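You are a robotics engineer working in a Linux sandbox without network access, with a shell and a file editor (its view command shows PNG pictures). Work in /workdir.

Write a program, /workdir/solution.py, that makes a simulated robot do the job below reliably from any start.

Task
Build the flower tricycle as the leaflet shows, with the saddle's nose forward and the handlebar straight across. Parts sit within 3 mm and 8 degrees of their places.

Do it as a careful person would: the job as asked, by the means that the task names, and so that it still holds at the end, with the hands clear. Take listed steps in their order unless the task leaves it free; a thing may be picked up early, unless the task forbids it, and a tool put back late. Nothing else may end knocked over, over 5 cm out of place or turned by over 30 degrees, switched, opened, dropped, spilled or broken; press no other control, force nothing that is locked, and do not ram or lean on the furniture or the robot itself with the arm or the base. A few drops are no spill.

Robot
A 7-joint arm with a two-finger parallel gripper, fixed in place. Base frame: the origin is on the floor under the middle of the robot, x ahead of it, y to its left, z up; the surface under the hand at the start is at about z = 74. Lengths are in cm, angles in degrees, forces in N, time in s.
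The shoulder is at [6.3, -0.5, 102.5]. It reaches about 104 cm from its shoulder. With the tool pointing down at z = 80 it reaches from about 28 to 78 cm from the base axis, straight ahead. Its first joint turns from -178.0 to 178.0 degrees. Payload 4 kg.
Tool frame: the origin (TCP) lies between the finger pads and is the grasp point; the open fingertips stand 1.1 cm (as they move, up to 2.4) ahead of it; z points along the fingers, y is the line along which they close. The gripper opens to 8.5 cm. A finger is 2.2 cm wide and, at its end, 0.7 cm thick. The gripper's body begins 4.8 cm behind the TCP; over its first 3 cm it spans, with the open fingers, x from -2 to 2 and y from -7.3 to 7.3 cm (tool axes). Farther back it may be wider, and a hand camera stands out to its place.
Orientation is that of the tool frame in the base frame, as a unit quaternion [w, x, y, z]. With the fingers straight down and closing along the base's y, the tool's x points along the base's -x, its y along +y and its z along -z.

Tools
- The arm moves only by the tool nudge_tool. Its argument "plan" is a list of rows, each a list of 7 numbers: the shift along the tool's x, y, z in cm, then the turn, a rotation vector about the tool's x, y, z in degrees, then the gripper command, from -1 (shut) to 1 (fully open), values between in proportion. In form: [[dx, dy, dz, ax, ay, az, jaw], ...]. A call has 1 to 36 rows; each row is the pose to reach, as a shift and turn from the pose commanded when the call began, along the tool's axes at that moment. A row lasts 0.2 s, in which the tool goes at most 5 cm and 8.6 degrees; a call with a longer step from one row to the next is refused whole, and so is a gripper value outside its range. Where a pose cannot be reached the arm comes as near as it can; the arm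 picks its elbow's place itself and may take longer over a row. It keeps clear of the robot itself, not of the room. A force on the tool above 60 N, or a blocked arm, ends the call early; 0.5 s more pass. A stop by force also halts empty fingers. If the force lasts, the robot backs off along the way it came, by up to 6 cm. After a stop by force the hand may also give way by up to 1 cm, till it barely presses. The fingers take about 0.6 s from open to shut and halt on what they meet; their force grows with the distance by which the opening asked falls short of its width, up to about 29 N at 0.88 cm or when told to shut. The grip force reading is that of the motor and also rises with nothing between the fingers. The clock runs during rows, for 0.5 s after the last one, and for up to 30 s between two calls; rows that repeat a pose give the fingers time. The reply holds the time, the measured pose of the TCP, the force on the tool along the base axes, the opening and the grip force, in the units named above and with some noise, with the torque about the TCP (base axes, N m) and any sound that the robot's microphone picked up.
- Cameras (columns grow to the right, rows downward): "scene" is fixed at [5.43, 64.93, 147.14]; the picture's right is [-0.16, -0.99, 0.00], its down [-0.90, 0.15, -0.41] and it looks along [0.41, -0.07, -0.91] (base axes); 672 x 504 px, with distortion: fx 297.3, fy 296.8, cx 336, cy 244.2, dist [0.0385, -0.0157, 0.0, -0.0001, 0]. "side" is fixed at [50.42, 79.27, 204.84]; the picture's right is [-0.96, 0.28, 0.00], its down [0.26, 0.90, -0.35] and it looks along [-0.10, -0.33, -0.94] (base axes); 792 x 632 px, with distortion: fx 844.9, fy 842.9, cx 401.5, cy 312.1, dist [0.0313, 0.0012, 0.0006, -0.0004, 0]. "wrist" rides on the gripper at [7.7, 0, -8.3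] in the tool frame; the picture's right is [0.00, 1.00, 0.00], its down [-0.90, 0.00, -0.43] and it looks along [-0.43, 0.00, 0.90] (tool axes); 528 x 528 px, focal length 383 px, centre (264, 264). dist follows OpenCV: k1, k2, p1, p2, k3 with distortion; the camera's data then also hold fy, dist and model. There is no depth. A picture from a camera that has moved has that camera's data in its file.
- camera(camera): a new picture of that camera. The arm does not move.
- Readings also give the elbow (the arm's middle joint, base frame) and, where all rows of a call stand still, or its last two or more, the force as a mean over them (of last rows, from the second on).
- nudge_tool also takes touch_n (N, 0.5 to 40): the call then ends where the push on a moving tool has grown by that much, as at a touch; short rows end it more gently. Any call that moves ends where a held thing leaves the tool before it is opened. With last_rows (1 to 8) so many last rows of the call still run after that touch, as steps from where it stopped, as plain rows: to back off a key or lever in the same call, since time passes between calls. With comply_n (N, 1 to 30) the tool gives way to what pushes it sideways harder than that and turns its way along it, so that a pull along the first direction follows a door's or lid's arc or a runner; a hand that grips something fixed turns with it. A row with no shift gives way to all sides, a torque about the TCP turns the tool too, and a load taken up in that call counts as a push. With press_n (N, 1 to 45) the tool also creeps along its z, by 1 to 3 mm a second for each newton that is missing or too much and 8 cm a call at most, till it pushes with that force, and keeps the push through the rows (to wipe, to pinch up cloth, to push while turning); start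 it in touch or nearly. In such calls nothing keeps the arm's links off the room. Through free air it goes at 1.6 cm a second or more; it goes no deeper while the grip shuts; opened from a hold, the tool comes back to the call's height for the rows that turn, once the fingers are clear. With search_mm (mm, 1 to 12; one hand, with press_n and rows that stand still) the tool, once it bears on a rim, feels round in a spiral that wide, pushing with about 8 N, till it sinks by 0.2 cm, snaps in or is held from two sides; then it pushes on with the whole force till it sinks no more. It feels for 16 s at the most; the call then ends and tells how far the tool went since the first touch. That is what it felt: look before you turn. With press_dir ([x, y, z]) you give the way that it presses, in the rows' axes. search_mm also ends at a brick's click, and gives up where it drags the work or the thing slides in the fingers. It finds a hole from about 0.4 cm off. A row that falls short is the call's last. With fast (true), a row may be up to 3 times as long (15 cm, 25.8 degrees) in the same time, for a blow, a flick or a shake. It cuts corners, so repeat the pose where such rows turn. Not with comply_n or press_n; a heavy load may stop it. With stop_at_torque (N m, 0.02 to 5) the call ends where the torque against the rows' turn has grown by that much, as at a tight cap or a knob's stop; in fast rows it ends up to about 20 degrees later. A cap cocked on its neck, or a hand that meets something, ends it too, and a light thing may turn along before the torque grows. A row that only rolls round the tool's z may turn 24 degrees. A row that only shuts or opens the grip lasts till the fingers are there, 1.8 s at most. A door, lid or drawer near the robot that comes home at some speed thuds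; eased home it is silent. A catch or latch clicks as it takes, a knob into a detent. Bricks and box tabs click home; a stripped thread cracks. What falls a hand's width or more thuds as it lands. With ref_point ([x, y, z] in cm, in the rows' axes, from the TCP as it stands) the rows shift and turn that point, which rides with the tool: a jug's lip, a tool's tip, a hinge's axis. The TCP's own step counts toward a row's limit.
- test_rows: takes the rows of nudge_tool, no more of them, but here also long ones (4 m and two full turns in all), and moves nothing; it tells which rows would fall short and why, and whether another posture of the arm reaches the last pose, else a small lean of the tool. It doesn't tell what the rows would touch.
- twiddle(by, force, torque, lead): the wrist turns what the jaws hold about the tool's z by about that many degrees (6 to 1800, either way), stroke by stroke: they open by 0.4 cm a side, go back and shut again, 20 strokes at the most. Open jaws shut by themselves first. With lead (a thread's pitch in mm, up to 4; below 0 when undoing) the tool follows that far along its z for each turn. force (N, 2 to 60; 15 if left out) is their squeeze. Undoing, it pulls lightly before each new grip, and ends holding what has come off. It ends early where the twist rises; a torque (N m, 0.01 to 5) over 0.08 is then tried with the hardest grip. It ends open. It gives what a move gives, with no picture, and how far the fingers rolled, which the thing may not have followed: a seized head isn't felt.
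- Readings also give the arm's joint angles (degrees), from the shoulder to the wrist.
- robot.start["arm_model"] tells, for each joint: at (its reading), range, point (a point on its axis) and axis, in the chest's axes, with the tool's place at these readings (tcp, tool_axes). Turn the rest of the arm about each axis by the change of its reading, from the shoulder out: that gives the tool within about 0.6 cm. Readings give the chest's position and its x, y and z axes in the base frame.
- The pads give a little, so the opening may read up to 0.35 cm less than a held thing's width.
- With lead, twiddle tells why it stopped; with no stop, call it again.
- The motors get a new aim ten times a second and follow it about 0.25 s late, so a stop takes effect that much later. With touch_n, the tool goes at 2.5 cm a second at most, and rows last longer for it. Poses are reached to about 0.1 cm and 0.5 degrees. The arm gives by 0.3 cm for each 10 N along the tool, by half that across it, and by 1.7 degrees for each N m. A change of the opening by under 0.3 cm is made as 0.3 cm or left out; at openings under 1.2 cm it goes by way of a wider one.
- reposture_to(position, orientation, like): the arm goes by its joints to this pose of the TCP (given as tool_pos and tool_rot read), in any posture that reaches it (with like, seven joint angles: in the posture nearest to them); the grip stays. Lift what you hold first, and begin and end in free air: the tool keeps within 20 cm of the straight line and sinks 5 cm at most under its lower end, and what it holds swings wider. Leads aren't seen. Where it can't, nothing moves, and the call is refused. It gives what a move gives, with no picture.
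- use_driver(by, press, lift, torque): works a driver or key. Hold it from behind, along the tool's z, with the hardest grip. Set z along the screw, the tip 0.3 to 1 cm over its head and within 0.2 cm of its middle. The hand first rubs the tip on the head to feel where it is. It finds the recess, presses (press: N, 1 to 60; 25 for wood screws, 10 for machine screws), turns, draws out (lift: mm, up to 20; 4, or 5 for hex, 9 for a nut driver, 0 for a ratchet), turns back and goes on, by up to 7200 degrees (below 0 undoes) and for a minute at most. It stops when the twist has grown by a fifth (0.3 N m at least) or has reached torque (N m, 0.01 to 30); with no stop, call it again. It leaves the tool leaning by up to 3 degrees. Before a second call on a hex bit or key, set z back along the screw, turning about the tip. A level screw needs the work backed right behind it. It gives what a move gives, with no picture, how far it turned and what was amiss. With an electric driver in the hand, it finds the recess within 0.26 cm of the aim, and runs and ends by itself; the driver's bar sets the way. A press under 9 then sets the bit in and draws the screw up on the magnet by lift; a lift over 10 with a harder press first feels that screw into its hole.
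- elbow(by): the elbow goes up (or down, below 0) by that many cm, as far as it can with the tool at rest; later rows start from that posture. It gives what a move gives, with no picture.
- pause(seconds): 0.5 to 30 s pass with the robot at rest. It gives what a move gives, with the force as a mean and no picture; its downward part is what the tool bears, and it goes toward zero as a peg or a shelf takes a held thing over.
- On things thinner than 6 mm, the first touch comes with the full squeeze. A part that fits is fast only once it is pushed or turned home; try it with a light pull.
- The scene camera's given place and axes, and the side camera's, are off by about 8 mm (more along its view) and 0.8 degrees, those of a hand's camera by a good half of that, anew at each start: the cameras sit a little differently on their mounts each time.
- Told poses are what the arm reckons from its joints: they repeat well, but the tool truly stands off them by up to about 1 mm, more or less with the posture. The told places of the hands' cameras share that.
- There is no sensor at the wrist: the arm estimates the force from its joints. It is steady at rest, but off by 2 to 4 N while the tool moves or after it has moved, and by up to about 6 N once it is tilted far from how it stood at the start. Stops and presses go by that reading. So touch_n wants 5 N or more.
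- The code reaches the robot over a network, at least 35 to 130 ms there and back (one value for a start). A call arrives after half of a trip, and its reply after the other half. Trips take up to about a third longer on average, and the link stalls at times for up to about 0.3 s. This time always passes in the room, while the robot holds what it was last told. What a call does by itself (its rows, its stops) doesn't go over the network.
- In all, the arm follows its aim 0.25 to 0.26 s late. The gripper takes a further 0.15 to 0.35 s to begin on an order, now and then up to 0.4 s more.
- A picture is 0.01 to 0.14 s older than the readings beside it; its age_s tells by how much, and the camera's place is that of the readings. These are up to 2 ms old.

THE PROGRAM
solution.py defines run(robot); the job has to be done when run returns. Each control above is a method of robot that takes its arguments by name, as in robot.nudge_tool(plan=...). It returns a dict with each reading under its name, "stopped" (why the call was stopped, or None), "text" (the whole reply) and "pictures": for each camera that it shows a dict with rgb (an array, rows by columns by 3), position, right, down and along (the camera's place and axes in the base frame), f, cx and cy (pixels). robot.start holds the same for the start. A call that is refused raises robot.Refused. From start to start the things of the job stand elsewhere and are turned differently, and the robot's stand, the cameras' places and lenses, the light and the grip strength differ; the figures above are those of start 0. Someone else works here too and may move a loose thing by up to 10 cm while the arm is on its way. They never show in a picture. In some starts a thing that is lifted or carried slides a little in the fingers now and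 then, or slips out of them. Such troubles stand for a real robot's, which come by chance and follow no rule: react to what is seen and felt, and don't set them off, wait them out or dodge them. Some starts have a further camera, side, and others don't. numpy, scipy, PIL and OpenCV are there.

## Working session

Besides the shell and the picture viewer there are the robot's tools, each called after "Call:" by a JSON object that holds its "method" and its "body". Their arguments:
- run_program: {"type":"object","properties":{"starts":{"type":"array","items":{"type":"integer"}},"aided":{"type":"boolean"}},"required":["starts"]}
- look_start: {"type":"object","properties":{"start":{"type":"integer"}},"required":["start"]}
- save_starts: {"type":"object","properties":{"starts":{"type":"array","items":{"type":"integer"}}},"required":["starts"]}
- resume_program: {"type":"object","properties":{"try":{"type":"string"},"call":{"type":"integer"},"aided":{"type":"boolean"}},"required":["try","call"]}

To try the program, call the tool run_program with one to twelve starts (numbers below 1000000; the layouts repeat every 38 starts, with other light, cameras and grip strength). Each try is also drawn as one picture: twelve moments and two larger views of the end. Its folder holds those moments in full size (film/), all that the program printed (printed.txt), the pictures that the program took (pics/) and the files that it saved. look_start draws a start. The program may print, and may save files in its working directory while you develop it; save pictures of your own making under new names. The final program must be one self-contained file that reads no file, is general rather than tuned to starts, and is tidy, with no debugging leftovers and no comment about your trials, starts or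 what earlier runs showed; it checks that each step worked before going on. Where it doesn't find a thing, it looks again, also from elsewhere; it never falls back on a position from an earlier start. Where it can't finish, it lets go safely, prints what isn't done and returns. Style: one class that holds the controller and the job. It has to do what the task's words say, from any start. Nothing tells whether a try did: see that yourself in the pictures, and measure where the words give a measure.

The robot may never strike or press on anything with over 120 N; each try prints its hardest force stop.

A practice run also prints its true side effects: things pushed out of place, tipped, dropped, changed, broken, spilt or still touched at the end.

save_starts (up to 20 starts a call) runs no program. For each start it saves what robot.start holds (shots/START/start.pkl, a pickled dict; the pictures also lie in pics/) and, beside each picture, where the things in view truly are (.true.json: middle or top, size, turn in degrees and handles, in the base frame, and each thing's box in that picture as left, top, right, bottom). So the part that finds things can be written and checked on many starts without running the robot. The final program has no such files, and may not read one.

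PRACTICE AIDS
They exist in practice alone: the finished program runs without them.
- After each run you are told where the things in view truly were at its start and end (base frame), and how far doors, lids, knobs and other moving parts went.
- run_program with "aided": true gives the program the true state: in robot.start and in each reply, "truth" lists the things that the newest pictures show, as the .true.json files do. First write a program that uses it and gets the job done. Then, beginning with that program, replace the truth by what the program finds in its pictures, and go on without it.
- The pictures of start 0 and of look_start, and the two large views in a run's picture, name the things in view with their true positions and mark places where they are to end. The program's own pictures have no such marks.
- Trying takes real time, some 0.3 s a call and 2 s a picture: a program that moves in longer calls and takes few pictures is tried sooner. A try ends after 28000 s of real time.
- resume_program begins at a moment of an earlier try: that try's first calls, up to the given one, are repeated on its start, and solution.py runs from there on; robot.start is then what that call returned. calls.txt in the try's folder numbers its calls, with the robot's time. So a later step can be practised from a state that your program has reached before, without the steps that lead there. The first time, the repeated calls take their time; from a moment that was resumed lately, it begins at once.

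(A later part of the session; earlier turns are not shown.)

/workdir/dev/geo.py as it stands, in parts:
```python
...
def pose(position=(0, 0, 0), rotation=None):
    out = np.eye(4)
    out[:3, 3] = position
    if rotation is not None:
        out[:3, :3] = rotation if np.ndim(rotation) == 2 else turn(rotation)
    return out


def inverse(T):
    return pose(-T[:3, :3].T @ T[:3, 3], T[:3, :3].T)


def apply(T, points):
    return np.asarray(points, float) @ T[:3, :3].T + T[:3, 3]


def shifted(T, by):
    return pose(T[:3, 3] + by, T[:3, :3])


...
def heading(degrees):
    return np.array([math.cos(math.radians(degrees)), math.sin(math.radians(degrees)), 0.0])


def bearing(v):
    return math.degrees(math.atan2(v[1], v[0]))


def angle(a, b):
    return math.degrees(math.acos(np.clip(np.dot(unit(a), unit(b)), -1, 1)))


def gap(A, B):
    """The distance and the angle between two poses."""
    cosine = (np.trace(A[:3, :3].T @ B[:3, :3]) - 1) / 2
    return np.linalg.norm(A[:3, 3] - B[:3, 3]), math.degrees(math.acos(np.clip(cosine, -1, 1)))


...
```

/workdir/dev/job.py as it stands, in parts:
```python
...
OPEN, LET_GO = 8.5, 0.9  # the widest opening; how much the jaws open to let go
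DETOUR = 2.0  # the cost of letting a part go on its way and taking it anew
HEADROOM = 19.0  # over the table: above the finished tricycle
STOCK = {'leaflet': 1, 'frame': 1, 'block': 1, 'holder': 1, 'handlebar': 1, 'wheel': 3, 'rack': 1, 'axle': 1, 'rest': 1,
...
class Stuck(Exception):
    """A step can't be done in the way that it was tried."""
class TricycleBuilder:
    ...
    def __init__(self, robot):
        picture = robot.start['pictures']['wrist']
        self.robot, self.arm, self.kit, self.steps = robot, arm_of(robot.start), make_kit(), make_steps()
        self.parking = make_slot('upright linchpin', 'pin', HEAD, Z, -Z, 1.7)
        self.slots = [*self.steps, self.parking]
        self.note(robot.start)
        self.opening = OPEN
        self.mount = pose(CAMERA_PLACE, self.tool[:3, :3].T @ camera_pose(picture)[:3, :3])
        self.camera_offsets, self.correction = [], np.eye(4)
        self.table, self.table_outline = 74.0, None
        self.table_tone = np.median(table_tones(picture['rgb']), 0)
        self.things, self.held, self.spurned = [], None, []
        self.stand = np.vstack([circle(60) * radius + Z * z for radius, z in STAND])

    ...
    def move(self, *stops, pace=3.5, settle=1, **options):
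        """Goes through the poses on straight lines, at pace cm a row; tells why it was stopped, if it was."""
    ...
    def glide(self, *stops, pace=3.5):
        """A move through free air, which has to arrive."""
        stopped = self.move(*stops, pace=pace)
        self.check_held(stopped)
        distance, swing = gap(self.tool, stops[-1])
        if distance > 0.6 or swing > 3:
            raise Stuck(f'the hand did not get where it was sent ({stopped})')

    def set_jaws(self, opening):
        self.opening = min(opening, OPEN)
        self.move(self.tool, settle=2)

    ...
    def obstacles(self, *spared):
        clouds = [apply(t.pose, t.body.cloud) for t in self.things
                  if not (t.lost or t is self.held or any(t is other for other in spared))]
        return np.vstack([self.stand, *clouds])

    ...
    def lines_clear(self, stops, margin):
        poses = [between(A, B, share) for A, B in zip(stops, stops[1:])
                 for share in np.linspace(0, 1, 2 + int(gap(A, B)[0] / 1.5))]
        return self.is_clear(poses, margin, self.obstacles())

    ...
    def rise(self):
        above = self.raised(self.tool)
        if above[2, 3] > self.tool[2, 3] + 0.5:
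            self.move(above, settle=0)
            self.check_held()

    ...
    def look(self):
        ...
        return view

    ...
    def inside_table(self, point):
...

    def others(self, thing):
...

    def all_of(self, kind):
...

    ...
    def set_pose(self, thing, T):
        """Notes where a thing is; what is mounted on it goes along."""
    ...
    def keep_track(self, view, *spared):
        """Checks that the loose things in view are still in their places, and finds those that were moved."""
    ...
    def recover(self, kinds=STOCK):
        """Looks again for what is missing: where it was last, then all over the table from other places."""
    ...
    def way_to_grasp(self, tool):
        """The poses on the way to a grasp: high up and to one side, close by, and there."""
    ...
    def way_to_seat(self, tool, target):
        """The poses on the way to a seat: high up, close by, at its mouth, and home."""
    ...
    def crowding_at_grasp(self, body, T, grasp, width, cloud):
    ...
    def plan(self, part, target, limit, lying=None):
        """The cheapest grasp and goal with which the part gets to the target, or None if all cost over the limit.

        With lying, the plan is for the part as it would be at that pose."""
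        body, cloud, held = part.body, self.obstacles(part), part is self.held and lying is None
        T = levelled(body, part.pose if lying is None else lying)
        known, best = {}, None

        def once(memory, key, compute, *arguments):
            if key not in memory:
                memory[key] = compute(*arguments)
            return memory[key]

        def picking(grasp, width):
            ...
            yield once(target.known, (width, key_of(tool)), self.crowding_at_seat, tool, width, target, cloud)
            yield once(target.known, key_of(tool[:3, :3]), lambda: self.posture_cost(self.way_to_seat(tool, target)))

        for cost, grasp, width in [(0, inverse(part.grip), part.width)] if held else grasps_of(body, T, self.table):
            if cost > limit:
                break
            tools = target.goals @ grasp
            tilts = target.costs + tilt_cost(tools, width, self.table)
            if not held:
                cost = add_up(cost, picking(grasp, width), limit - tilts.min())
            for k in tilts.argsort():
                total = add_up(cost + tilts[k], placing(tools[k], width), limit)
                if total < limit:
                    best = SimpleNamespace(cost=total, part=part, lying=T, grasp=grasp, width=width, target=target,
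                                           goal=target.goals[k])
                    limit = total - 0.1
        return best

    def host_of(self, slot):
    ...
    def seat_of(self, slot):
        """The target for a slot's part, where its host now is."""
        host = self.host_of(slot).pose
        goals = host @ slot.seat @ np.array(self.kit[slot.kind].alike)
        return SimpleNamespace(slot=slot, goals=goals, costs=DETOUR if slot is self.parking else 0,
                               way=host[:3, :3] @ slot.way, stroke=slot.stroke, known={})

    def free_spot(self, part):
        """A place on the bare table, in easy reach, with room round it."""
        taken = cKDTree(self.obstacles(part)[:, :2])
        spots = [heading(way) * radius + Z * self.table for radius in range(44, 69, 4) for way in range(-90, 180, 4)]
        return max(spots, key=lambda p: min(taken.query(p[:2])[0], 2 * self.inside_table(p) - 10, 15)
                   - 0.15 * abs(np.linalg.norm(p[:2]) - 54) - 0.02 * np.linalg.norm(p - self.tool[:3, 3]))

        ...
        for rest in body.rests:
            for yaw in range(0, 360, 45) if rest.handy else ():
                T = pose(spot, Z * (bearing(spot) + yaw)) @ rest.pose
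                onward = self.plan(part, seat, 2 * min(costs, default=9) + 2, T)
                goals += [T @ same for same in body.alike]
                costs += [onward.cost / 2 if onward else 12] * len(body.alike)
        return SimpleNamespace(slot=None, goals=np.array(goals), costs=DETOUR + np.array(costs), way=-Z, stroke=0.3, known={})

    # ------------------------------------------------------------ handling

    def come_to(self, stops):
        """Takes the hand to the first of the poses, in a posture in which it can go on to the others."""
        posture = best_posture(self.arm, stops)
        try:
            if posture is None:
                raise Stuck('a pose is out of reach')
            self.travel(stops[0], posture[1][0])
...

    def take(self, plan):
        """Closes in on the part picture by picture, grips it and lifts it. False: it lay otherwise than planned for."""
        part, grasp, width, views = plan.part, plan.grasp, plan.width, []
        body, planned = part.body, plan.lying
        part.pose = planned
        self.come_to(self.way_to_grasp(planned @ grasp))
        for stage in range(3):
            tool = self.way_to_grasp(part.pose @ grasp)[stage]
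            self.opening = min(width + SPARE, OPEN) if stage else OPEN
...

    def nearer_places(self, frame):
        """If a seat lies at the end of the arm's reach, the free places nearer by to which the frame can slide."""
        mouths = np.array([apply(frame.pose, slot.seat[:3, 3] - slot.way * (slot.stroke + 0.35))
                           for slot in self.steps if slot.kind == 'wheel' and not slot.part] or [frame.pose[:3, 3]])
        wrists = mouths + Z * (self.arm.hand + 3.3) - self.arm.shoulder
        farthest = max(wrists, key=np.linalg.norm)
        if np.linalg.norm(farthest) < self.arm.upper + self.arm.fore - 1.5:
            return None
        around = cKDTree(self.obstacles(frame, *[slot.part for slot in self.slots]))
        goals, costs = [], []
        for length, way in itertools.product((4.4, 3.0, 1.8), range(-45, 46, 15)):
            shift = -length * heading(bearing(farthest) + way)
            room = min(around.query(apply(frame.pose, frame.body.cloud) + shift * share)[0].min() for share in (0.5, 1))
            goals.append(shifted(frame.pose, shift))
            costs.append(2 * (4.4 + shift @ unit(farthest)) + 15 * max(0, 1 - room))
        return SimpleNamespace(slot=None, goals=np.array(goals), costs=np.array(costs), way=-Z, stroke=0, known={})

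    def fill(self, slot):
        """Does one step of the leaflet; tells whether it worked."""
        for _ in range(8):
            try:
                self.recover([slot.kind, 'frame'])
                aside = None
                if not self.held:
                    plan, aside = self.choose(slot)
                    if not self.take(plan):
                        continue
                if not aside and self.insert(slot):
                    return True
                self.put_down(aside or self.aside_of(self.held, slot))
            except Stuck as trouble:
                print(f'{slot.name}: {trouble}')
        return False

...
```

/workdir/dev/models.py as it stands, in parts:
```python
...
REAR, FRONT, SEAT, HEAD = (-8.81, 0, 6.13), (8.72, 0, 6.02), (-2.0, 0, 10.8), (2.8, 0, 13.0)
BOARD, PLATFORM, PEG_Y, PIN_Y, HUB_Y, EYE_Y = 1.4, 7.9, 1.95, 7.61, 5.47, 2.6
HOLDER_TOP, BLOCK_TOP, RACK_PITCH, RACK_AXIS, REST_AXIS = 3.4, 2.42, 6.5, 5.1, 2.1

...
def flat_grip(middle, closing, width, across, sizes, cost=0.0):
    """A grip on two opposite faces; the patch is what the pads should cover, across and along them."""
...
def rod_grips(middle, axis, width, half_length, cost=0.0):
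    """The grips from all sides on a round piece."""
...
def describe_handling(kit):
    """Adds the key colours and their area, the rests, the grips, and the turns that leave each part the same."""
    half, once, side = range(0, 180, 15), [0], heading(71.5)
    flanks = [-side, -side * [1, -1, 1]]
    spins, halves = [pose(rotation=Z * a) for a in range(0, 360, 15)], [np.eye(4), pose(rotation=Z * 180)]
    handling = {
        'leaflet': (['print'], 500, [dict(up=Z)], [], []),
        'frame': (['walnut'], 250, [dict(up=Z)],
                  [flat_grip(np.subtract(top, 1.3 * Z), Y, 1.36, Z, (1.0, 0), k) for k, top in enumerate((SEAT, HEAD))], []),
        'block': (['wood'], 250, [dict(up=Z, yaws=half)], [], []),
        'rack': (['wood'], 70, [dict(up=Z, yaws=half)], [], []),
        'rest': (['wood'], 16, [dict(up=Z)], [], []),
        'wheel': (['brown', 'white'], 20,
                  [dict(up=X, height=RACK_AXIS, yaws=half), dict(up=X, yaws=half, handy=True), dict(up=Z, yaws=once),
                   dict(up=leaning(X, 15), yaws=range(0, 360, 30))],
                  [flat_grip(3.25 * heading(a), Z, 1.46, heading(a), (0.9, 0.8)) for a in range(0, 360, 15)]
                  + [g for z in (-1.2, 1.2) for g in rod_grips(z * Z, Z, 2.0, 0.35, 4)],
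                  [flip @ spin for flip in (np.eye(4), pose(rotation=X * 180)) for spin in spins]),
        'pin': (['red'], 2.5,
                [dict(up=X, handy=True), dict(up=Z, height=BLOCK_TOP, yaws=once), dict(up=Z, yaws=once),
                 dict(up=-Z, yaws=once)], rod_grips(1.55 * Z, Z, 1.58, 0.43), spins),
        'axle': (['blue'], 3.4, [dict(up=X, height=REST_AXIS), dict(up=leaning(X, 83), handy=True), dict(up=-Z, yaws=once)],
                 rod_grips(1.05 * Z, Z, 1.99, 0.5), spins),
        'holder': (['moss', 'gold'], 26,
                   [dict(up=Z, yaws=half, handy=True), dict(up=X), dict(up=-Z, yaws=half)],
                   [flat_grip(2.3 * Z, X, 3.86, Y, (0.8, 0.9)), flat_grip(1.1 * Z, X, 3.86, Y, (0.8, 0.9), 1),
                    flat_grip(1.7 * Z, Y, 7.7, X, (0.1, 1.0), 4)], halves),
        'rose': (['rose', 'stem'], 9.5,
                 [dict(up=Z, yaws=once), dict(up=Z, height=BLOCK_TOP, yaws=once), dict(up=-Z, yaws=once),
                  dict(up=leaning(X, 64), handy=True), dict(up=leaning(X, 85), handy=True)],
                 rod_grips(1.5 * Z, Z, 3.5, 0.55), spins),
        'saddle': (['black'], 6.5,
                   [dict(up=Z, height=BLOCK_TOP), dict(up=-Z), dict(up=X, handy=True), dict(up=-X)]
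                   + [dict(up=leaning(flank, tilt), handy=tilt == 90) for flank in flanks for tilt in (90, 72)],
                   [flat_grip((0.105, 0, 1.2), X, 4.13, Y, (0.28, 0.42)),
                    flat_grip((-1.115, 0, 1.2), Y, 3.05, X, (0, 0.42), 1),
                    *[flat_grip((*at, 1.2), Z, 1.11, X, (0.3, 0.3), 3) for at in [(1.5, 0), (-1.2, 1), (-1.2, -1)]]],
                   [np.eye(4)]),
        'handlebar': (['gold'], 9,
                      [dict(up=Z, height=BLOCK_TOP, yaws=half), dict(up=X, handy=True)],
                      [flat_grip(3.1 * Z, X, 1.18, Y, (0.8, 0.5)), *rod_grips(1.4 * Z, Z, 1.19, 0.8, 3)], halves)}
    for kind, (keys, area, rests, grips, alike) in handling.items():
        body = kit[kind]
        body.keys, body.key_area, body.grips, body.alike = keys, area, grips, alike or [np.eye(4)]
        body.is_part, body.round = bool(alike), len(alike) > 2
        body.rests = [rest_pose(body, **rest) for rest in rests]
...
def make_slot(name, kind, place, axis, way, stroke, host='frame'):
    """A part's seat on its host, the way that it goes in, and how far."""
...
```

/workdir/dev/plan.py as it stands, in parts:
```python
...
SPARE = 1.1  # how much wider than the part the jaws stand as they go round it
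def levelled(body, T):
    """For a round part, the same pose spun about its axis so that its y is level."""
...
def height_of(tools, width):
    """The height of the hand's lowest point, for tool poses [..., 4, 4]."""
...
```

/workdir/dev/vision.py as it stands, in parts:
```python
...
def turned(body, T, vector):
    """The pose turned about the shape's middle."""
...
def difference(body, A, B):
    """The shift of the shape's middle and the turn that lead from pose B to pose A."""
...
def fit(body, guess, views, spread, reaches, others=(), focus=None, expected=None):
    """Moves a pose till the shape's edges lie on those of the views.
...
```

View /workdir/pics/tight.png

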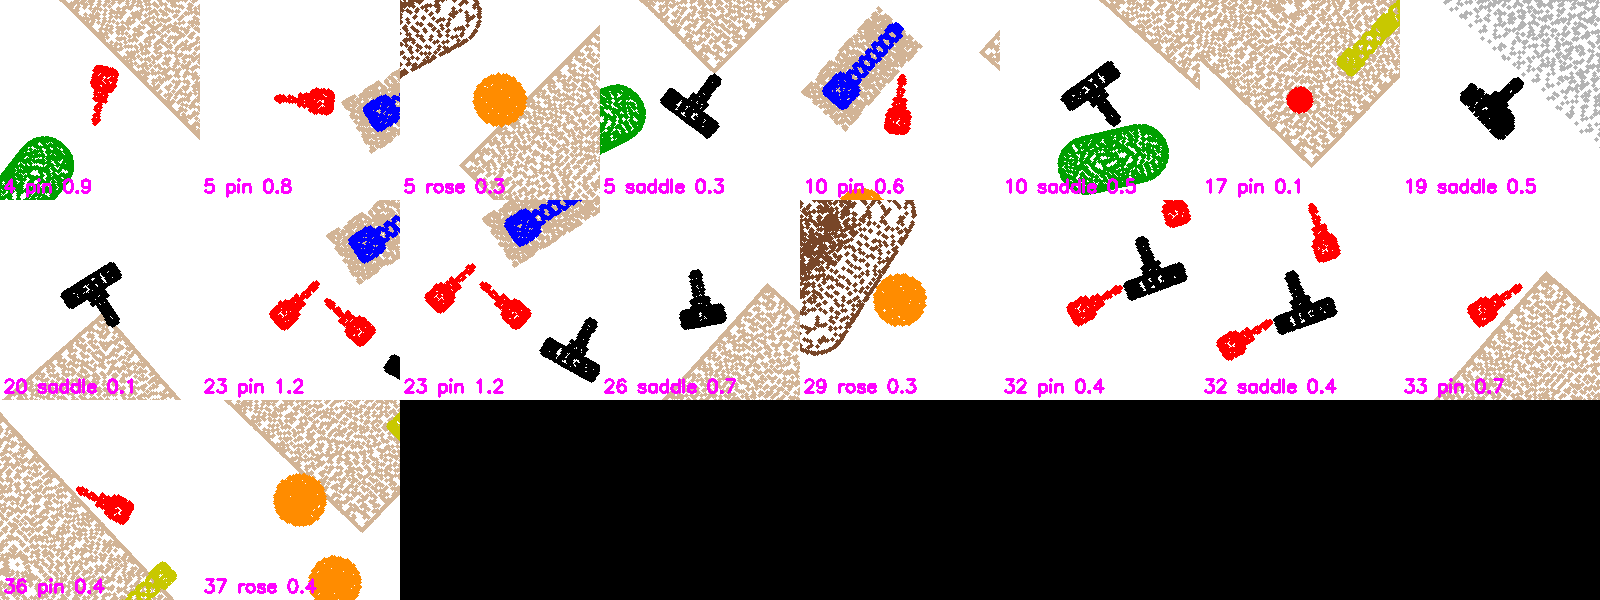

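```bash
cd /workdir; export OMP_NUM_THREADS=1 OPENBLAS_NUM_THREADS=1; python3 - <<'E'
s=open('/workdir/dev/models.py').read()
s=s.replace("""dict(up=-Z, yaws=once)], rod_grips(1.55 * Z, Z, 1.58, 0.43), spins),""","""dict(up=-Z, yaws=once)],
                [*rod_grips(1.55 * Z, Z, 1.58, 0.43), flat_grip(0.3 * Z, Z, 3.99, X, (0.15, 0.15), 4)], spins),""")
s=s.replace("""                    flat_grip((-1.115, 0, 1.2), Y, 3.05, X, (0, 0.42), 1),
""","""                    flat_grip((-1.115, 0, 1.2), Y, 3.05, X, (0, 0.42), 1),
                    *[flat_grip((0.12, k * 0.29, 1.2), heading(-k * 17.7), 4.28, Z, (0.42, 0), 1.5) for k in (-1, 1)],
""")
s=s.replace("""    spins, halves = [pose(rotation=Z * a) for a in range(0, 360, 15)], [np.eye(4), pose(rotation=Z * 180)]
""","""    spins, halves = SPINS, SPINS[::12]
""")
s=s.replace("HOLDER_TOP, BLOCK_TOP, RACK_PITCH","SPINS = [pose(rotation=Z * spin) for spin in range(0, 360, 15)]\nHOLDER_TOP, BLOCK_TOP, RACK_PITCH")
open('/workdir/dev/models.py','w').write(s)
s=open('/workdir/dev/job.py').read()
s=s.replace("make_slot('upright linchpin', 'pin', HEAD, Z, -Z, 1.7)","make_slot('head tube', None, HEAD, Z, -Z, 2.0)")
s=s.replace("goals = host @ slot.seat @ np.array(self.kit[slot.kind].alike)","goals = host @ slot.seat @ np.array(SPINS if slot is self.parking else self.kit[slot.kind].alike)")
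a=s.index("    def free_spot"); b=s.index("    # ------------------------------------------------------------ handling")
s=s[:a]+'''    def routes_to(self, slot):
        """Where a slot's part may go: to its seat, or into the empty head tube, to be taken anew from above."""
        parks = slot.kind in ('pin', 'saddle') and not self.parking.part
        return [self.seat_of(goal) for goal in [self.parking] * parks + [slot]]

    def best_plan(self, parts, targets, limit, lying=None):
        best = None
        for target, part in itertools.product(targets, parts):
            best = self.plan(part, target, best.cost if best else limit, lying) or best
        return best

    def free_spot(self, part):
        """A place on the bare table, in easy reach, with room round it."""
        taken = cKDTree(self.obstacles(part)[:, :2])
        spots = [heading(way) * radius + Z * self.table for radius in range(44, 69, 4) for way in range(-90, 180, 4)]
        return max(spots, key=lambda p: min(taken.query(p[:2])[0], 2 * self.inside_table(p) - 10, 15)
                   - 0.15 * abs(np.linalg.norm(p[:2]) - 54) - 0.02 * np.linalg.norm(p - self.tool[:3, 3]))

    def aside_of(self, part, slot):
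        """The target for putting a part down so that it can be taken better for its slot."""
        spot, routes, body, goals, costs = self.free_spot(part), self.routes_to(slot), part.body, [], []
        for rest in body.rests:
            for yaw in range(0, 360, 60) if rest.handy else ():
                T = pose(spot, Z * (bearing(spot) + yaw)) @ rest.pose
                onward = self.best_plan([part], routes, AWKWARD, T)
                goals += [T @ same for same in body.alike]
                costs += [0.6 * onward.cost if onward else 2 * AWKWARD] * len(body.alike)
        return SimpleNamespace(slot=None, goals=np.array(goals), costs=DETOUR + np.array(costs), way=-Z, stroke=0.3, known={})

    def choose(self, slot):
        """The best plan for a slot's part: straight to its seat, or first to where it can be taken better."""
        parts = [part for part in self.all_of(slot.kind) if not (part.lost or any(step.part is part for step in self.steps))]
        parts = [part for part in parts if part is self.held or part is self.parking.part] or parts
        if not parts:
            raise Stuck(f'no {slot.kind} was found')
        best = self.best_plan(parts, self.routes_to(slot), 25.0)
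        if best is None or best.cost > AWKWARD:
            for part in parts:
                best = self.plan(part, self.aside_of(part, slot), best.cost if best else 50.0) or best
        if best is None:
            raise Stuck(f'there is no way to bring a {slot.kind}')
        return best

'''+s[s.index("    def nearer_places"):s.index("    def fill")]+s[b:s.index("    def take(self")]+'''    def close_in(self, plan):
        """Brings the open fingers round the part, picture by picture."""
        part, grasp, width, views = plan.part, plan.grasp, plan.width, []
        part.pose = plan.lying
        self.come_to(self.way_to_grasp(part.pose @ grasp))
        if self.width < OPEN - 0.5:
            self.set_jaws(OPEN)
        for near in (False, True):
            if near:
                self.opening = min(width + SPARE, OPEN)
                self.glide(self.way_to_grasp(part.pose @ grasp)[1])
            views.append(self.look())
            self.keep_track(views[-1], part)
            self.locate(part, views)
            distance, swing = gap(part.pose, plan.lying)
            if (distance > 3 or swing > 20 or height_of(part.pose @ grasp, width) < self.table
                    or self.crowding_at_grasp(part.body, part.pose, grasp, width, self.obstacles(part)) == np.inf):
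                raise Stuck(f'the {part.kind} lies otherwise than planned for')
        _, near, tool = self.way_to_grasp(part.pose @ grasp)
        if gap(self.tool, near)[0] > 0.3:
            self.glide(near)
        if self.move(tool, pace=0.5, touch_n=9) and gap(self.tool, tool)[0] > 0.3:
            self.spurned.append(tool)
            self.move(near)
            raise Stuck(f'the fingers met something on their way to the {part.kind}')

    def grip(self, plan):
        """Closes the fingers on the part where a last picture shows it."""
        part, grasp, width = plan.part, plan.grasp, plan.width
        self.close_in(plan)
        part.pose = fit(part.body, part.pose, [self.look()], (0.1, 0.1, 0.03, 1, 1, 2), (8, 5, 3, 2, 2), self.others(part)).pose
        aside = (part.pose @ grasp - self.tool)[:3, 3] * [1, 1, 0]
        if np.linalg.norm(aside) > 0.25:
            self.move(shifted(self.tool, aside), pace=0.5)
        off = difference(part.body, inverse(self.tool) @ part.pose, inverse(grasp))
        self.set_jaws(max(width - 1, 0))
        if abs(self.width - width + 0.1) > 0.45:
            self.spurned.append(self.tool)
            self.set_jaws(width + SPARE)
            self.move(self.tool @ pose((0, 0, -5)))
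            raise Stuck(f'the fingers did not close on the {part.kind}')
        part.first_grip = part.grip = shifted(turned(part.body, inverse(grasp), off[4] * Y), off[:3] * [1, 0, 1])
        self.held, part.width = part, width

    def take(self, plan):
        self.grip(plan)
        for slot in self.slots:
            slot.part = None if slot.part is plan.part else slot.part
        self.glide(shifted(self.tool, 3 * Z), pace=0.8)
        self.rise()

    def let_go(self):
        """Opens the fingers a little and draws them back."""
        part = self.held
        self.set_jaws(part.width + LET_GO)
        self.held = None
        self.set_pose(part, self.tool @ part.grip)
        self.move(self.tool @ pose((0, 0, -5)), pace=1.2)

    def put_down(self, plan):
        part = self.held
        self.come_to(self.way_to_seat(plan.goal @ plan.grasp, plan.target))
        view = self.look()
        self.keep_track(view)
        self.measure_grip(view)
        _, before, mouth, tool = self.way_to_seat(plan.goal @ inverse(part.grip), plan.target)
        if not self.lines_clear([self.tool, before], 0.5):
            raise Stuck('the free place was taken')
        self.glide(before, mouth)
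        self.move(tool, pace=0.2, touch_n=7)
        self.let_go()

    def line_up(self, plan):
        """Brings the held part to the mouth of its seat, picture by picture; gives the tool's pose at home."""
        part, slot, views = self.held, plan.target.slot, []
        host = self.host_of(slot)
        seat = inverse(host.pose) @ plan.goal
        self.come_to(self.way_to_seat(plan.goal @ plan.grasp, plan.target))
        for stop in (1, 2, 2):
            views.append(self.look())
            if stop == 1:
                self.keep_track(views[-1])
            self.locate(host, views, (host.pose @ seat)[:3, 3])
            self.measure_grip(views[-1])
            stops = self.way_to_seat(host.pose @ seat @ inverse(part.grip), self.seat_of(slot))
            distance, swing = gap(stops[-1], plan.goal @ plan.grasp)
            if distance > 2 or swing > 8:
                raise Stuck(f'the {host.kind} or the grip is not as planned for')
            self.glide(stops[stop], pace=2.0)
        return stops[-1]

    def insert(self, plan):
        """Pushes the held part home and lets go."""
        part, slot = self.held, plan.target.slot
        home = self.line_up(plan)
        mouth, way = self.tool, self.seat_of(slot).way
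        self.move(shifted(home, way * (0.25 if way[2] < -0.5 else 0.05)), pace=0.3, touch_n=8, settle=2)
        if (home - self.tool)[:3, 3] @ way > 0.25:
            self.move(mouth, pace=1.0)
            raise Stuck(f'the {part.kind} did not go in')
        self.let_go()
        slot.part = part

    def draw_frame_closer(self):
        frame, = self.all_of('frame')
        target = self.nearer_places(frame)
        plan = target and self.plan(frame, target, 15.0)
        if plan:
            self.grip(plan)
            self.move(shifted(self.tool, (plan.goal - plan.lying)[:3, 3]), pace=0.4)
            self.let_go()

    # ------------------------------------------------------------ the steps

    def fill(self, slot):
        """Does one step of the leaflet; tells whether it worked."""
        for _ in range(10):
            try:
                if not self.held:
                    self.recover([slot.kind, 'frame'])
                    self.draw_frame_closer()
                plan = self.choose(slot)
                if not self.held:
                    self.take(plan)
                    plan = self.plan(self.held, plan.target, 50.0) or self.choose(slot)
                if plan.target.slot:
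                    self.insert(plan)
                else:
                    self.put_down(plan)
                if slot.part:
                    return True
            except Stuck as trouble:
                print(f'{slot.name}: {trouble}')
        return False

    def build(self):
        self.survey()
        for slot in self.steps:
            if not self.fill(slot):
                print(f'Not done: {slot.name}')
                break
        self.rise()
'''
s=s.replace("DETOUR = 2.0  # the cost of letting a part go on its way and taking it anew\n","DETOUR, AWKWARD = 2.0, 11.0  # costs: of taking a part anew; of a plan that calls for a look at other ways\n")
s=s.replace("""        if not held:
            part.pose = levelled(body, part.pose)
""","")
s=s.replace("T = levelled(body, part.pose if lying is None else lying)","T = levelled(body, part.pose if lying is None else lying)")
open('/workdir/dev/job.py','w').write(s)
E
cat > dev/wrap.py <<'E'


# ---------------------------------------------------------------- DEV WRAPPER
import pickle, time, traceback
NAMES = {'tricycle frame':'frame','coiled paper wheel':'wheel','red linchpin':'pin','orange paper rose':'rose','black saddle':'saddle','gold handlebar':'handlebar','blue-headed axle':'axle','woven flower holder':'holder','axle rest':'rest','wheel stand':'rack','leaflet':'leaflet','pin block':'block'}
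LOG = open('log.txt', 'w'); STATES = []
class Spy:
    def __init__(s, robot): s.r, s.start, s.Refused, s.n, s.t, s.truth, s.last = robot, robot.start, robot.Refused, 0, 0, [], robot.start
    def __getattr__(s, name):
        def call(**k):
            s.n += 1
            try: r = getattr(s.r, name)(**k)
            except s.Refused as e: log('REFUSED', name, str(e)[:200]); raise
            s.t = r.get('t', s.t)
            if name == 'camera': s.truth = r.get('truth', [])
            else:
                s.last = r
                o = {a: b for a, b in k.items() if a not in ('plan', 'position', 'orientation', 'like')}
                log(' ', name[:5], len(k.get('plan', [])), o or '', np.round(r['tool_pos'], 2), 'F', r['wrist_force'], 'w', r['width'], r['grasp_force'], np.round(r['joint angles']).astype(int), r['stopped'] or '', [l for l in r['text'].split('\n') if l.split(':')[0] not in ('t','tool_pos','tool_rot','wrist_force','mean force','ft_torque','width','grasp_force','joint angles','elbow',"joints allow a turn about the tool's z of",'chest position','chest axes')] or '')
            return r
        return call
SPY = None
def log(*a):
    LOG.write(f'{SPY.n} {SPY.t:.0f} ' + ' '.join(map(str, a)) + '\n'); LOG.flush()
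def err(thing, T=None):
    c = apply(thing.pose if T is None else T, thing.body.middle); L = [np.array(t['centre']) for t in SPY.truth if NAMES.get(t['name']) == thing.kind]
    return np.round(c - min(L, key=lambda x: np.linalg.norm(c - x)), 2) if L else None
def tilt_of(T): return round(angle(T[:3, 2], -Z) * (1 if T[2, 0] >= -0.01 else -1))
class Dev(TricycleBuilder):
    def state(s):
        return dict(n=SPY.n, things=[{k: v for k, v in vars(t).items() if k != 'body'} for t in s.things], held=next((i for i, t in enumerate(s.things) if t is s.held), None),
                    slots=[next((i for i, t in enumerate(s.things) if t is sl.part), None) for sl in s.slots], truth=SPY.truth,
                    **{k: v for k, v in vars(s).items() if k not in ('robot', 'arm', 'kit', 'steps', 'slots', 'parking', 'things', 'held', 'stand')})
    def snapshot(s):
        p, w = super().snapshot(); st = s.state(); st['picture'] = {k: v for k, v in p.items() if k != 'rgb'}; st['png'] = cv2.imencode('.png', p['rgb'])[1]
        with open('states.pk', 'ab') as f: pickle.dump(st, f)
        log('PICTURE'); return p, w
    def locate(s, thing, views, *a):
        old = thing.pose; super().locate(thing, views, *a); log('locate', thing.kind, len(views), 'moved', np.round(difference(thing.body, thing.pose, old), 2), 'err', err(thing))
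    def measure_grip(s, view):
        p = s.held; old = p.grip; super().measure_grip(view); log('grip', p.kind, np.round(difference(p.body, p.grip, old), 2), 'err', err(p, view.tool @ p.grip))
    def choose(s, slot):
        t = time.process_time(); p = super().choose(slot); log('PLAN', slot.name, 'to', p.target.slot.name if p.target.slot else 'table', 'cost %.1f' % p.cost, 'w', p.width, tilt_of(p.lying @ p.grasp), tilt_of(p.goal @ p.grasp), 'cpu %.0f' % (time.process_time() - t)); return p
    def survey(s):
        super().survey(); log('SURVEY table %.2f' % s.table, np.round(s.correction[:3, 3], 2), *[f'{t.kind}:' + ('LOST' if t.lost else str(np.round(apply(t.pose, t.body.middle), 1)) + '%.0f' % angle(t.pose[:3, 2], Z)) for t in s.things])
_print = print
def print(*a): log('PRINT', *a); _print(SPY.n, *a)
def run(robot):
    global SPY
    SPY = Spy(robot); np.set_printoptions(suppress=True, linewidth=200)
    try: Dev(SPY).build()
    except Exception: log(traceback.format_exc()); _print(traceback.format_exc()[-500:])
    log('END cpu %.0f' % time.process_time())
E
cat > dev/make.sh <<'E'
cd /workdir/dev; cat geo.py kin.py models.py palette.py vision.py plan.py job.py ${1:-wrap.py} > ../solution.py; python3 -m py_compile ../solution.py; rm -rf ../__pycache__; wc -l ../solution.py
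E
sh dev/make.sh; timeout 500 python3 dev/t6.py 17 4 10
```

```text
1694 ../solution.py
17 18s wh:2 wh:2 pi:1 pi:6(-8,82) wh:1 ax:2 ho:1 ro:1 ro:1 sa:7(-15,75)P1 ha:0
4 30s wh:2(0,30) wh:2(0,30) pi:6(8,-82)P1 pi:11A6(8,-83)P1 wh:1 ax:3 ho:1 ro:1 ro:1 sa:7(8,-82)P1 ha:0
10 25s wh:2 wh:2 pi:8(-8,79)P1 pi:12A6(23,-68) wh:1 ax:2 ho:3 ro:1 ro:1 sa:7(-15,75)P1 ha:0
```

Call:
{"method": "run_program", "body": {"starts": [17,18], "aided": true}}

```text
start 17: the program ran to its end; ended at 16 s after 13 calls; force stops 0; side effects: none; picture: runs/010_start17/film.png
truly, at the start (base frame, cm): tricycle frame middle [32.1, 39.1, 80.5], turned 27.0 degrees; coiled paper wheel middle [9.7, 46.1, 79.1], turned -19.0 degrees; coiled paper wheel middle [11.9, 52.3, 79.1], turned -19.0 degrees; coiled paper wheel middle [13.7, 58.5, 79.1], turned -19.0 degrees; red linchpin middle [61.3, 11.0, 76.7], turned 64.0 degrees; orange paper rose middle [58.9, -5.0, 76.2], turned -16.0 degrees; red linchpin middle [64.6, 29.6, 74.8], turned 90.0 degrees; orange paper rose middle [71.2, 36.5, 76.2], turned 8.0 degrees; black saddle middle [55.0, 0.1, 75.2], turned -142.0 degrees; gold handlebar middle [67.5, 16.4, 77.5], turned -44.0 degrees; blue-headed axle middle [40.1, 19.7, 76.1], turned -55.0 degrees; woven flower holder middle [48.6, 1.7, 75.7], turned 83.0 degrees; axle rest middle [39.6, 19.4, 75.1], turned -55.0 degrees; pin block middle [59.8, 18.3, 75.2], turned -44.0 degrees; leaflet middle [57.1, 60.7, 87.3], turned -41.0 degrees
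truly, at the end (base frame, cm): tricycle frame middle [32.1, 39.1, 80.5], turned 27.0 degrees; coiled paper wheel middle [9.7, 46.1, 79.1], turned -19.0 degrees; coiled paper wheel middle [11.9, 52.3, 79.1], turned -19.0 degrees; coiled paper wheel middle [13.7, 58.5, 79.1], turned -19.0 degrees; red linchpin middle [61.3, 11.0, 76.7], turned 64.0 degrees; orange paper rose middle [58.9, -5.0, 76.2], turned -16.0 degrees; red linchpin middle [64.6, 29.6, 74.8], turned 90.0 degrees; orange paper rose middle [71.2, 36.5, 76.2], turned 8.0 degrees; black saddle middle [55.0, 0.1, 75.2], turned -142.0 degrees; gold handlebar middle [67.5, 16.4, 77.5], turned -44.0 degrees; blue-headed axle middle [40.1, 19.7, 76.1], turned -55.0 degrees; woven flower holder middle [48.6, 1.7, 75.7], turned 83.0 degrees; wheel stand middle [11.7, 52.3, 75.0], turned -19.0 degrees
 self.sweep(66, 16)
  File "solution.py", line 1117, in sweep
    self.look_at(outward * radius + Z * self.table, 56, lean=lean)
    ~~~~~~~~~~~~^^^^^^^^^^^^^^^^^^^^^^^^^^^^^^^^^^^^^^^^^^^^^^^^^^
  File "solution.py", line 1109, in look_at
    self.travel(self.raised(camera @ inverse(self.mount)))
    ~~~~~~~~~~~^^^^^^^^^^^^^^^^^^^^^^^^^^^^^^^^^^^^^^^^^^^
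  File "solution.py", line 1078, in travel
    raise Stuck('the arm found no way to a pose')
<run_path>.Stuck: the arm found no way to a pose

start 18: the program ran to its end; ended at 208 s after 91 calls; force stops 0; side effects: tc linch is still touched; picture: runs/010_start18/film.png
truly, at the start (base frame, cm): tricycle frame middle [41.8, 9.9, 80.5], turned 35.0 degrees; coiled paper wheel middle [40.2, 42.0, 79.1], turned -120.0 degrees; coiled paper wheel middle [45.9, 38.7, 79.1], turned -120.0 degrees; coiled paper wheel middle [51.6, 35.7, 79.1], turned -120.0 degrees; red linchpin middle [40.4, -15.3, 74.8], turned 151.0 degrees; orange paper rose middle [63.1, -29.0, 76.2], turned -51.0 degrees; red linchpin middle [61.5, 2.3, 74.8], turned -163.0 degrees; orange paper rose middle [53.7, -33.7, 76.2], turned -99.0 degrees; black saddle middle [46.0, -26.6, 76.3], turned -65.0 degrees; gold handlebar middle [54.0, -27.3, 77.5], turned -90.0 degrees; blue-headed axle middle [31.3, -14.0, 76.1], turned -73.0 degrees; woven flower holder middle [33.0, -29.8, 75.7], turned 19.0 degrees; wheel stand middle [45.9, 38.9, 75.0], turned -120.0 degrees; axle rest middle [30.7, -14.2, 75.1], turned -73.0 degrees; leaflet middle [75.8, 1.5, 87.3], turned -93.0 degrees
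truly, at the end (base frame, cm): tricycle frame middle [41.8, 9.9, 80.5], turned 35.0 degrees; coiled paper wheel middle [31.5, 9.4, 80.1], turned -145.0 degrees; coiled paper wheel middle [45.9, 38.7, 79.1], turned -120.0 degrees; coiled paper wheel middle [37.7, 0.4, 80.1], turned 35.0 degrees; red linchpin middle [40.4, -15.3, 74.8], turned 151.0 degrees; orange paper rose middle [63.1, -29.0, 76.2], turned -51.0 degrees; red linchpin middle [30.2, 10.7, 103.2], turned 37.0 degrees; orange paper rose middle [53.7, -33.7, 76.2], turned -99.0 degrees; black saddle middle [46.0, -26.6, 76.3], turned -65.0 degrees; gold handlebar middle [54.0, -27.3, 77.5], turned -90.0 degrees; blue-headed axle middle [31.3, -14.0, 76.1], turned -73.0 degrees; woven flower holder middle [33.0, -29.8, 75.7], turned 19.0 degrees; axle rest middle [30.7, -14.2, 75.1], turned -73.0 degrees; wheel stand middle [45.9, 38.9, 75.0], turned -120.0 degrees
82 left linchpin: the frame is not where it was
83 left linchpin: the frame is not where it was
84 left linchpin: the frame is not where it was
85 left linchpin: the frame is not where it was
86 left linchpin: the frame is not where it was
87 left linchpin: the frame is not where it was
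88 left linchpin: the frame is not where it was
89 left linchpin: the frame is not where it was
90 left linchpin: the frame is not where it was
91 left linchpin: the frame is not where it was
91 Not done: left linchpin
```

```bash
cd /workdir; cut -c1-330 runs/010_start17/log.txt | head -20; echo; cut -c1-260 runs/010_start18/log.txt | grep -v PICTURE | head -120
```

```text
1 8   repos 0  [ 42.92  24.05 116.57] F [0.2, -0.9, 0.8] w 8.53 0.1 [ 33  -7  -2 102   4  50  -7]  
2 8 PICTURE
3 10   repos 0  [ 27.22  40.88 116.56] F [-0.2, -0.3, 0.0] w 8.53 0.0 [ 59  -4  -6  99   6  50 -12]  
4 10 PICTURE
5 13   repos 0  [  5.68  48.8  116.6 ] F [-0.7, -1.2, 0.8] w 8.53 0.0 [ 72   0 -23  95   8  50 -14]  
6 13 PICTURE
7 13 REFUSED reposture_to it found no way there; nothing moved
8 13 REFUSED reposture_to it found no way there; nothing moved
9 13 REFUSED reposture_to it found no way there; nothing moved
10 15   repos 0  [ -1.53  49.81 113.33] F [-0.1, -0.9, 0.0] w 8.53 0.1 [ 94  15  -8  75   5  75 -14]  
11 15 REFUSED reposture_to it found no way there; nothing moved
12 16   repos 0  [  0.51  50.06 113.22] F [-1.3, -1.0, -0.1] w 8.53 0.0 [ 92  15  -7  75   3  75 -14]  
13 16 REFUSED reposture_to it found no way there; nothing moved
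13 16 Traceback (most recent call last):
  File "solution.py", line 1692, in run
    try: Dev(SPY).build()
         ~~~~~~~~~~~~~~^^
  File "solution.py", line 1636, in build
    self.survey()
    ~~~~~~~~~~~^^

1 8   repos 0  [ 44.86  19.97 116.6 ] F [1.3, -0.9, -2.5] w 8.53 0.0 [ 26  -8  -3 102   3  50  -6]  
3 11   repos 0  [ 30.89  38.22 116.58] F [2.3, -1.3, -0.2] w 8.53 0.1 [ 57  -5  -3  99   6  50 -11]  
5 14   repos 0  [ 49.03  -2.59 116.57] F [2.1, 1.4, -1.6] w 8.53 0.0 [ -3  -8   2 103  -1  50   2]  
7 17   repos 0  [ 42.53 -24.57 116.6 ] F [2.5, -0.3, -1.3] w 8.53 0.1 [-34  -7   3 102  -5  50   9]  
9 19   repos 0  [ 26.66 -41.21 116.63] F [1.7, -1.0, -1.7] w 8.53 0.0 [-63  -4   4  99  -7  50  13]  
11 26   repos 0  [ 39.29   9.93 103.43] F [0.6, -1.8, -1.9] w 8.53 0.1 [ 14  -3  -3 114   0  55  -3]  
12 28   nudge 3  [ 39.28   9.91 103.42] F [0.7, -1.2, -2.1] w 6.05 0.0 [ 14  -3  -3 114   0  55  -2]  
14 34   repos 0  [ 41.47  14.51 103.36] F [0.1, -0.6, -1.0] w 6.05 0.1 [ 37  14   1  96  18  76 -96]  
15 35   nudge 3  [ 41.47  14.5  103.35] F [0.2, -0.6, -1.1] w 4.54 0.0 [ 37  14   1  96  18  76 -96]  
17 46   repos 0  [ 43.64   5.92 103.3 ] F [1.3, 0.2, -2.3] w 4.54 0.0 [ -6  13  -1  97 -18  75  93]  
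18 48   nudge 3  [ 43.64   5.92 103.3 ] F [1.4, 0.5, -2.6] w 3.24 0.1 [ -6  13  -1  97 -18  75  94]  
20 80   nudge 3  [ 43.64   5.92 103.31] F [1.4, 0.6, -2.5] w 8.53 0.1 [ -6  13  -1  97 -18  75  94]  
21 86   repos 0  [ 51.2   19.36 114.92] F [2.8, -0.5, -2.3] w 8.53 0.1 [ 17  -3  -8 104   3  37  -6]  
23 88   repos 0  [ 36.81  40.52 114.88] F [1.6, -2.6, -0.8] w 8.53 0.0 [ 32   0 -24 102   9  37 -13]  
25 91   repos 0  [ 54.42  -6.05 114.99] F [-0.3, 0.3, -2.0] w 8.53 0.1 [  1  -4   8 105  -1  37   2]  
27 94   repos 0  [ 45.72 -30.11 114.93] F [1.4, 0.1, -1.6] w 8.53 0.0 [-29  -2  10 104  -7  37  11]  
28 94 SURVEY table 74.34 [ 0.2   0.37 -0.1 ] leaflet:[75.8  1.6 87.6]0 frame:[41.8  9.9 80.8]0 block:[ 49.7 -20.4  75.6]0 holder:[ 32.9 -29.7  76. ]0 handlebar:[ 53.8 -27.2  77.8]0 wheel:[45.7 38.7 79.4]90 wheel:[51.4 35.7 79.4]90 wheel:[40.3 41.8 79.4]90 rack
28 94 PLAN left rear wheel to left rear wheel cost 2.1 w 1.46 0 -15 cpu 4
29 104   repos 0  [ 57.77   8.55 105.43] F [1.4, -0.5, -1.3] w 8.53 0.1 [12 16  5 90 -2 54  7]  
30 107   repos 0  [36.32 43.07 95.75] F [2.1, -1.7, -0.7] w 8.53 0.1 [54 34 -1 77  1 70  5]  
31 107 locate wheel 1 moved [ 0.13  0.4  -0.    0.22  0.38 -0.21] err [0.2  0.15 0.33]
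32 110   nudge 4  [40.1  41.35 89.35] F [2.1, -1.6, -1.0] w 2.59 0.1 [49 38 -2 81  1 61  9]  
33 110 locate wheel 2 moved [-0.02  0.03  0.   -0.26 -0.45  0.12] err [0.18 0.18 0.34]
34 114   nudge 12 {'touch_n': 9} [39.93 41.34 84.27] F [0.0, -1.3, -0.8] w 2.59 0.1 [50 42 -1 84  1 54  8]  
36 116   nudge 3  [39.93 41.44 84.32] F [-0.2, -1.0, 0.3] w 1.4 31.7 [50 42 -1 84  2 54  8]  
37 118   nudge 5  [39.93 41.47 87.33] F [1.7, -1.8, -2.8] w 1.4 31.7 [50 40 -1 82  2 58  8]  
38 120   nudge 5  [ 39.9   41.38 102.61] F [1.8, -2.0, -2.2] w 1.4 32.5 [50 32 -2 66  2 82  8]  
39 122   repos 0  [ 27.66  15.31 102.74] F [1.1, -1.4, -1.7] w 1.4 31.5 [ 38   8   3 104   0  84   0]  
40 122 locate frame 1 moved [ 0.17  0.31 -0.    0.09 -0.14  0.2 ] err [0.21 0.34 0.33]
40 122 grip wheel [-0.01  0.04 -0.02  0.15  0.02 -0.07] err [0.27 0.2  0.25]
41 125   nudge 9  [27.95 15.58 88.29] F [0.6, -2.8, -1.9] w 1.4 31.4 [ 34  20  -2 119   1  56  -1]  
42 125 locate frame 2 moved [ 0.07 -0.01 -0.01 -0.04 -0.03  0.05] err [0.28 0.33 0.33]
42 125 grip wheel [-0.02 -0.04  0.01  0.31 -0.    0.06] err [0.22 0.19 0.27]
43 126   nudge 3  [29.13 13.97 85.39] F [1.2, -0.1, -0.8] w 1.4 31.8 [ 32  24  -1 121   2  50   2]  
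44 126 locate frame 3 moved [ 0.01  0.   -0.02 -0.03 -0.07  0.11] err [0.29 0.33 0.31]
44 126 grip wheel [-0.01  0.01 -0.   -0.07  0.01  0.08] err [0.19 0.24 0.26]
45 128   nudge 2  [29.12 13.96 85.38] F [1.1, -0.2, -0.8] w 1.4 31.3 [ 32  24  -1 121   2  50   2]  
46 132   nudge 19 {'touch_n': 8} [32.04  9.8  85.29] F [0.4, -3.8, -0.7] w 1.4 31.5 [ 25  24   1 120   4  50   8]  
47 134   nudge 3  [32.09  9.77 85.3 ] F [1.7, -2.3, -1.2] w 2.3 0.1 [ 25  24   1 120   4  50   8]  
48 136   nudge 6  [33.15 10.54 90.08] F [1.7, -1.2, -1.7] w 2.3 0.1 [ 25  20   1 114   4  60   8]  
48 136 PLAN right rear wheel to right rear wheel cost 1.7 w 1.46 0 0 cpu 2
49 138   nudge 2  [33.12 10.55 95.96] F [1.7, 0.4, -1.2] w 2.3 0.0 [ 25  15   0 109   4  71   9]  
50 141   repos 0  [47.99 37.84 95.69] F [2.9, -0.7, -1.7] w 2.3 0.1 [41 39 -2 67  1 74 15]  
51 143   nudge 3  [48.   37.81 95.74] F [2.5, -0.9, -0.6] w 8.53 0.1 [41 39 -2 67  1 74 15]  
52 143 locate wheel 1 moved [ 0.32  0.23 -0.02 -0.09 -0.15  2.2 ] err [0.16 0.23 0.33]
53 147   nudge 4  [51.8  35.88 89.45] F [2.0, -0.8, -1.9] w 2.56 0.0 [37 44 -2 69  2 67 21]  
54 147 locate wheel 2 moved [-0.01 -0.01 -0.    0.02  0.03 -0.24] err [0.15 0.22 0.32]
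55 151   nudge 12 {'touch_n': 9} [51.88 35.93 84.43] F [2.1, -1.7, -0.5] w 2.56 0.1 [37 47 -2 72  2 60 20]  
57 153   nudge 3  [51.84 35.94 84.42] F [1.9, -1.8, -1.2] w 1.4 29.8 [37 47 -2 73  2 60 20]  
58 154   nudge 5  [51.79 35.93 87.45] F [0.0, -1.6, -2.2] w 1.4 29.3 [37 45 -2 71  2 64 20]  
59 156   nudge 5  [ 51.83  35.88 102.79] F [0.2, -0.6, -3.2] w 1.4 30.1 [37 40 -3 53  2 88 21]  
60 165   repos 0  [ 42.09  -5.14 102.82] F [2.7, -1.6, -2.0] w 1.4 29.5 [  -8    9    1  100    0   71 -136]  
61 165 locate frame 1 moved [-0.01  0.01  0.01  0.14  0.15  0.11] err [-0.2  -0.07  0.33]
61 165 grip wheel [-0.01 -0.   -0.    0.69  0.07 -0.18] err [-0.24 -0.04  0.33]
62 168   nudge 9  [41.66 -5.58 88.43] F [2.1, -0.9, -1.1] w 1.4 29.3 [  -8   20    2  116   -1   44 -135]  
63 168 locate frame 2 moved [-0.01 -0.   -0.01  0.21 -0.03 -0.08] err [-0.21 -0.07  0.33]
63 168 grip wheel [-0.   -0.01  0.    0.12 -0.01  0.08] err [-0.2  -0.11  0.33]
64 169   nudge 3  [40.34 -3.98 85.41] F [3.5, -1.4, -1.4] w 1.4 29.7 [  -7   22    1  121   -2   38 -135]  
65 169 locate frame 3 moved [-0.01  0.    0.    0.04 -0.09 -0.07] err [-0.22 -0.07  0.33]
65 169 grip wheel [ 0.01  0.02 -0.   -0.16 -0.05 -0.14] err [-0.27 -0.02  0.32]
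66 170   nudge 2  [40.45 -4.02 85.4 ] F [0.8, -1.5, -1.3] w 1.4 30.2 [  -6   22    2  121   -2   37 -136]  
67 175   nudge 20 {'touch_n': 8} [37.53  0.21 85.41] F [3.0, -2.1, -1.8] w 1.4 29.8 [  -1   19    0  126   -1   35 -144]  
68 176   nudge 3  [37.49  0.24 85.4 ] F [1.0, -0.7, -1.4] w 2.38 0.1 [  -1   19    0  126   -1   35 -144]  
69 178   nudge 6  [37.5   0.22 90.46] F [2.0, -1.0, -3.5] w 2.38 0.0 [   0   13    0  122   -1   46 -144]  
69 178 PLAN left linchpin to left linchpin cost 3.9 w 1.58 15 -75 cpu 2
70 181   nudge 2  [37.53  0.22 95.79] F [1.5, -0.3, -1.9] w 2.38 0.1 [   0    8    1  116   -1   56 -144]  
71 184   repos 0  [56.58  3.99 95.95] F [1.8, 0.0, -1.2] w 2.38 0.1 [ 13  30   0  84  17  66 -94]  
72 186   nudge 3  [56.57  3.98 95.97] F [1.8, 0.1, -1.3] w 8.53 0.0 [ 13  30   0  84  17  66 -94]  
73 186 locate pin 1 moved [ 0.29 -0.07 -0.    0.01  0.   -0.39] err [ 0.04 -0.01  0.33]
74 189   nudge 6  [60.75  5.2  82.  ] F [2.2, -0.2, -2.1] w 2.66 0.1 [ 15  45   2  85  18  50 -99]  
75 189 locate pin 2 moved [-0.01 -0.09  0.    0.01  0.    1.38] err [ 0.03 -0.1   0.33]
76 192   nudge 11 {'touch_n': 9} [60.89  3.9  77.21] F [1.9, -1.0, -0.9] w 2.66 0.0 [ 14  50   3  87  19  44 -98]  
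78 194   nudge 3  [60.9   3.9  77.22] F [1.9, -1.1, -0.9] w 1.51 27.8 [ 14  50   3  87  19  44 -98]  
79 195   nudge 5  [60.95  3.89 80.19] F [1.9, 0.1, -2.7] w 1.51 28.5 [ 14  47   3  86  18  48 -97]  
80 197   nudge 5  [60.94  3.8  96.26] F [0.4, -0.7, -2.8] w 1.51 27.3 [ 14  35   2  75  15  69 -89]  
81 205   repos 0  [ 28.81  12.64 104.97] F [1.7, -1.4, -2.5] w 1.51 27.5 [ 79  29  -3 118  43 100  22]  
82 205 PRINT left linchpin: the frame is not where it was
82 205 PLAN left linchpin to left linchpin cost 3.0 w 1.58 15 -75 cpu 0
83 205 PRINT left linchpin: the frame is not where it was
83 205 PLAN left linchpin to left linchpin cost 3.0 w 1.58 15 -75 cpu 0
84 205 PRINT left linchpin: the frame is not where it was
84 205 PLAN left linchpin to left linchpin cost 3.0 w 1.58 15 -75 cpu 0
85 205 PRINT left linchpin: the frame is not where it was
85 205 PLAN left linchpin to left linchpin cost 3.0 w 1.58 15 -75 cpu 0
86 205 PRINT left linchpin: the frame is not where it was
86 205 PLAN left linchpin to left linchpin cost 3.0 w 1.58 15 -75 cpu 0
87 205 PRINT left linchpin: the frame is not where it was
87 205 PLAN left linchpin to left linchpin cost 3.0 w 1.58 15 -75 cpu 0
88 205 PRINT left linchpin: the frame is not where it was
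88 205 PLAN left linchpin to left linchpin cost 3.0 w 1.58 15 -75 cpu 0
89 205 PRINT left linchpin: the frame is not where it was
89 205 PLAN left linchpin to left linchpin cost 3.0 w 1.58 15 -75 cpu 0
90 205 PRINT left linchpin: the frame is not where it was
90 205 PLAN left linchpin to left linchpin cost 3.0 w 1.58 15 -75 cpu 0
91 205 PRINT left linchpin: the frame is not where it was
91 205 PRINT Not done: left linchpin
91 205 END cpu 55
```

View /workdir/runs/010_start18/film.png

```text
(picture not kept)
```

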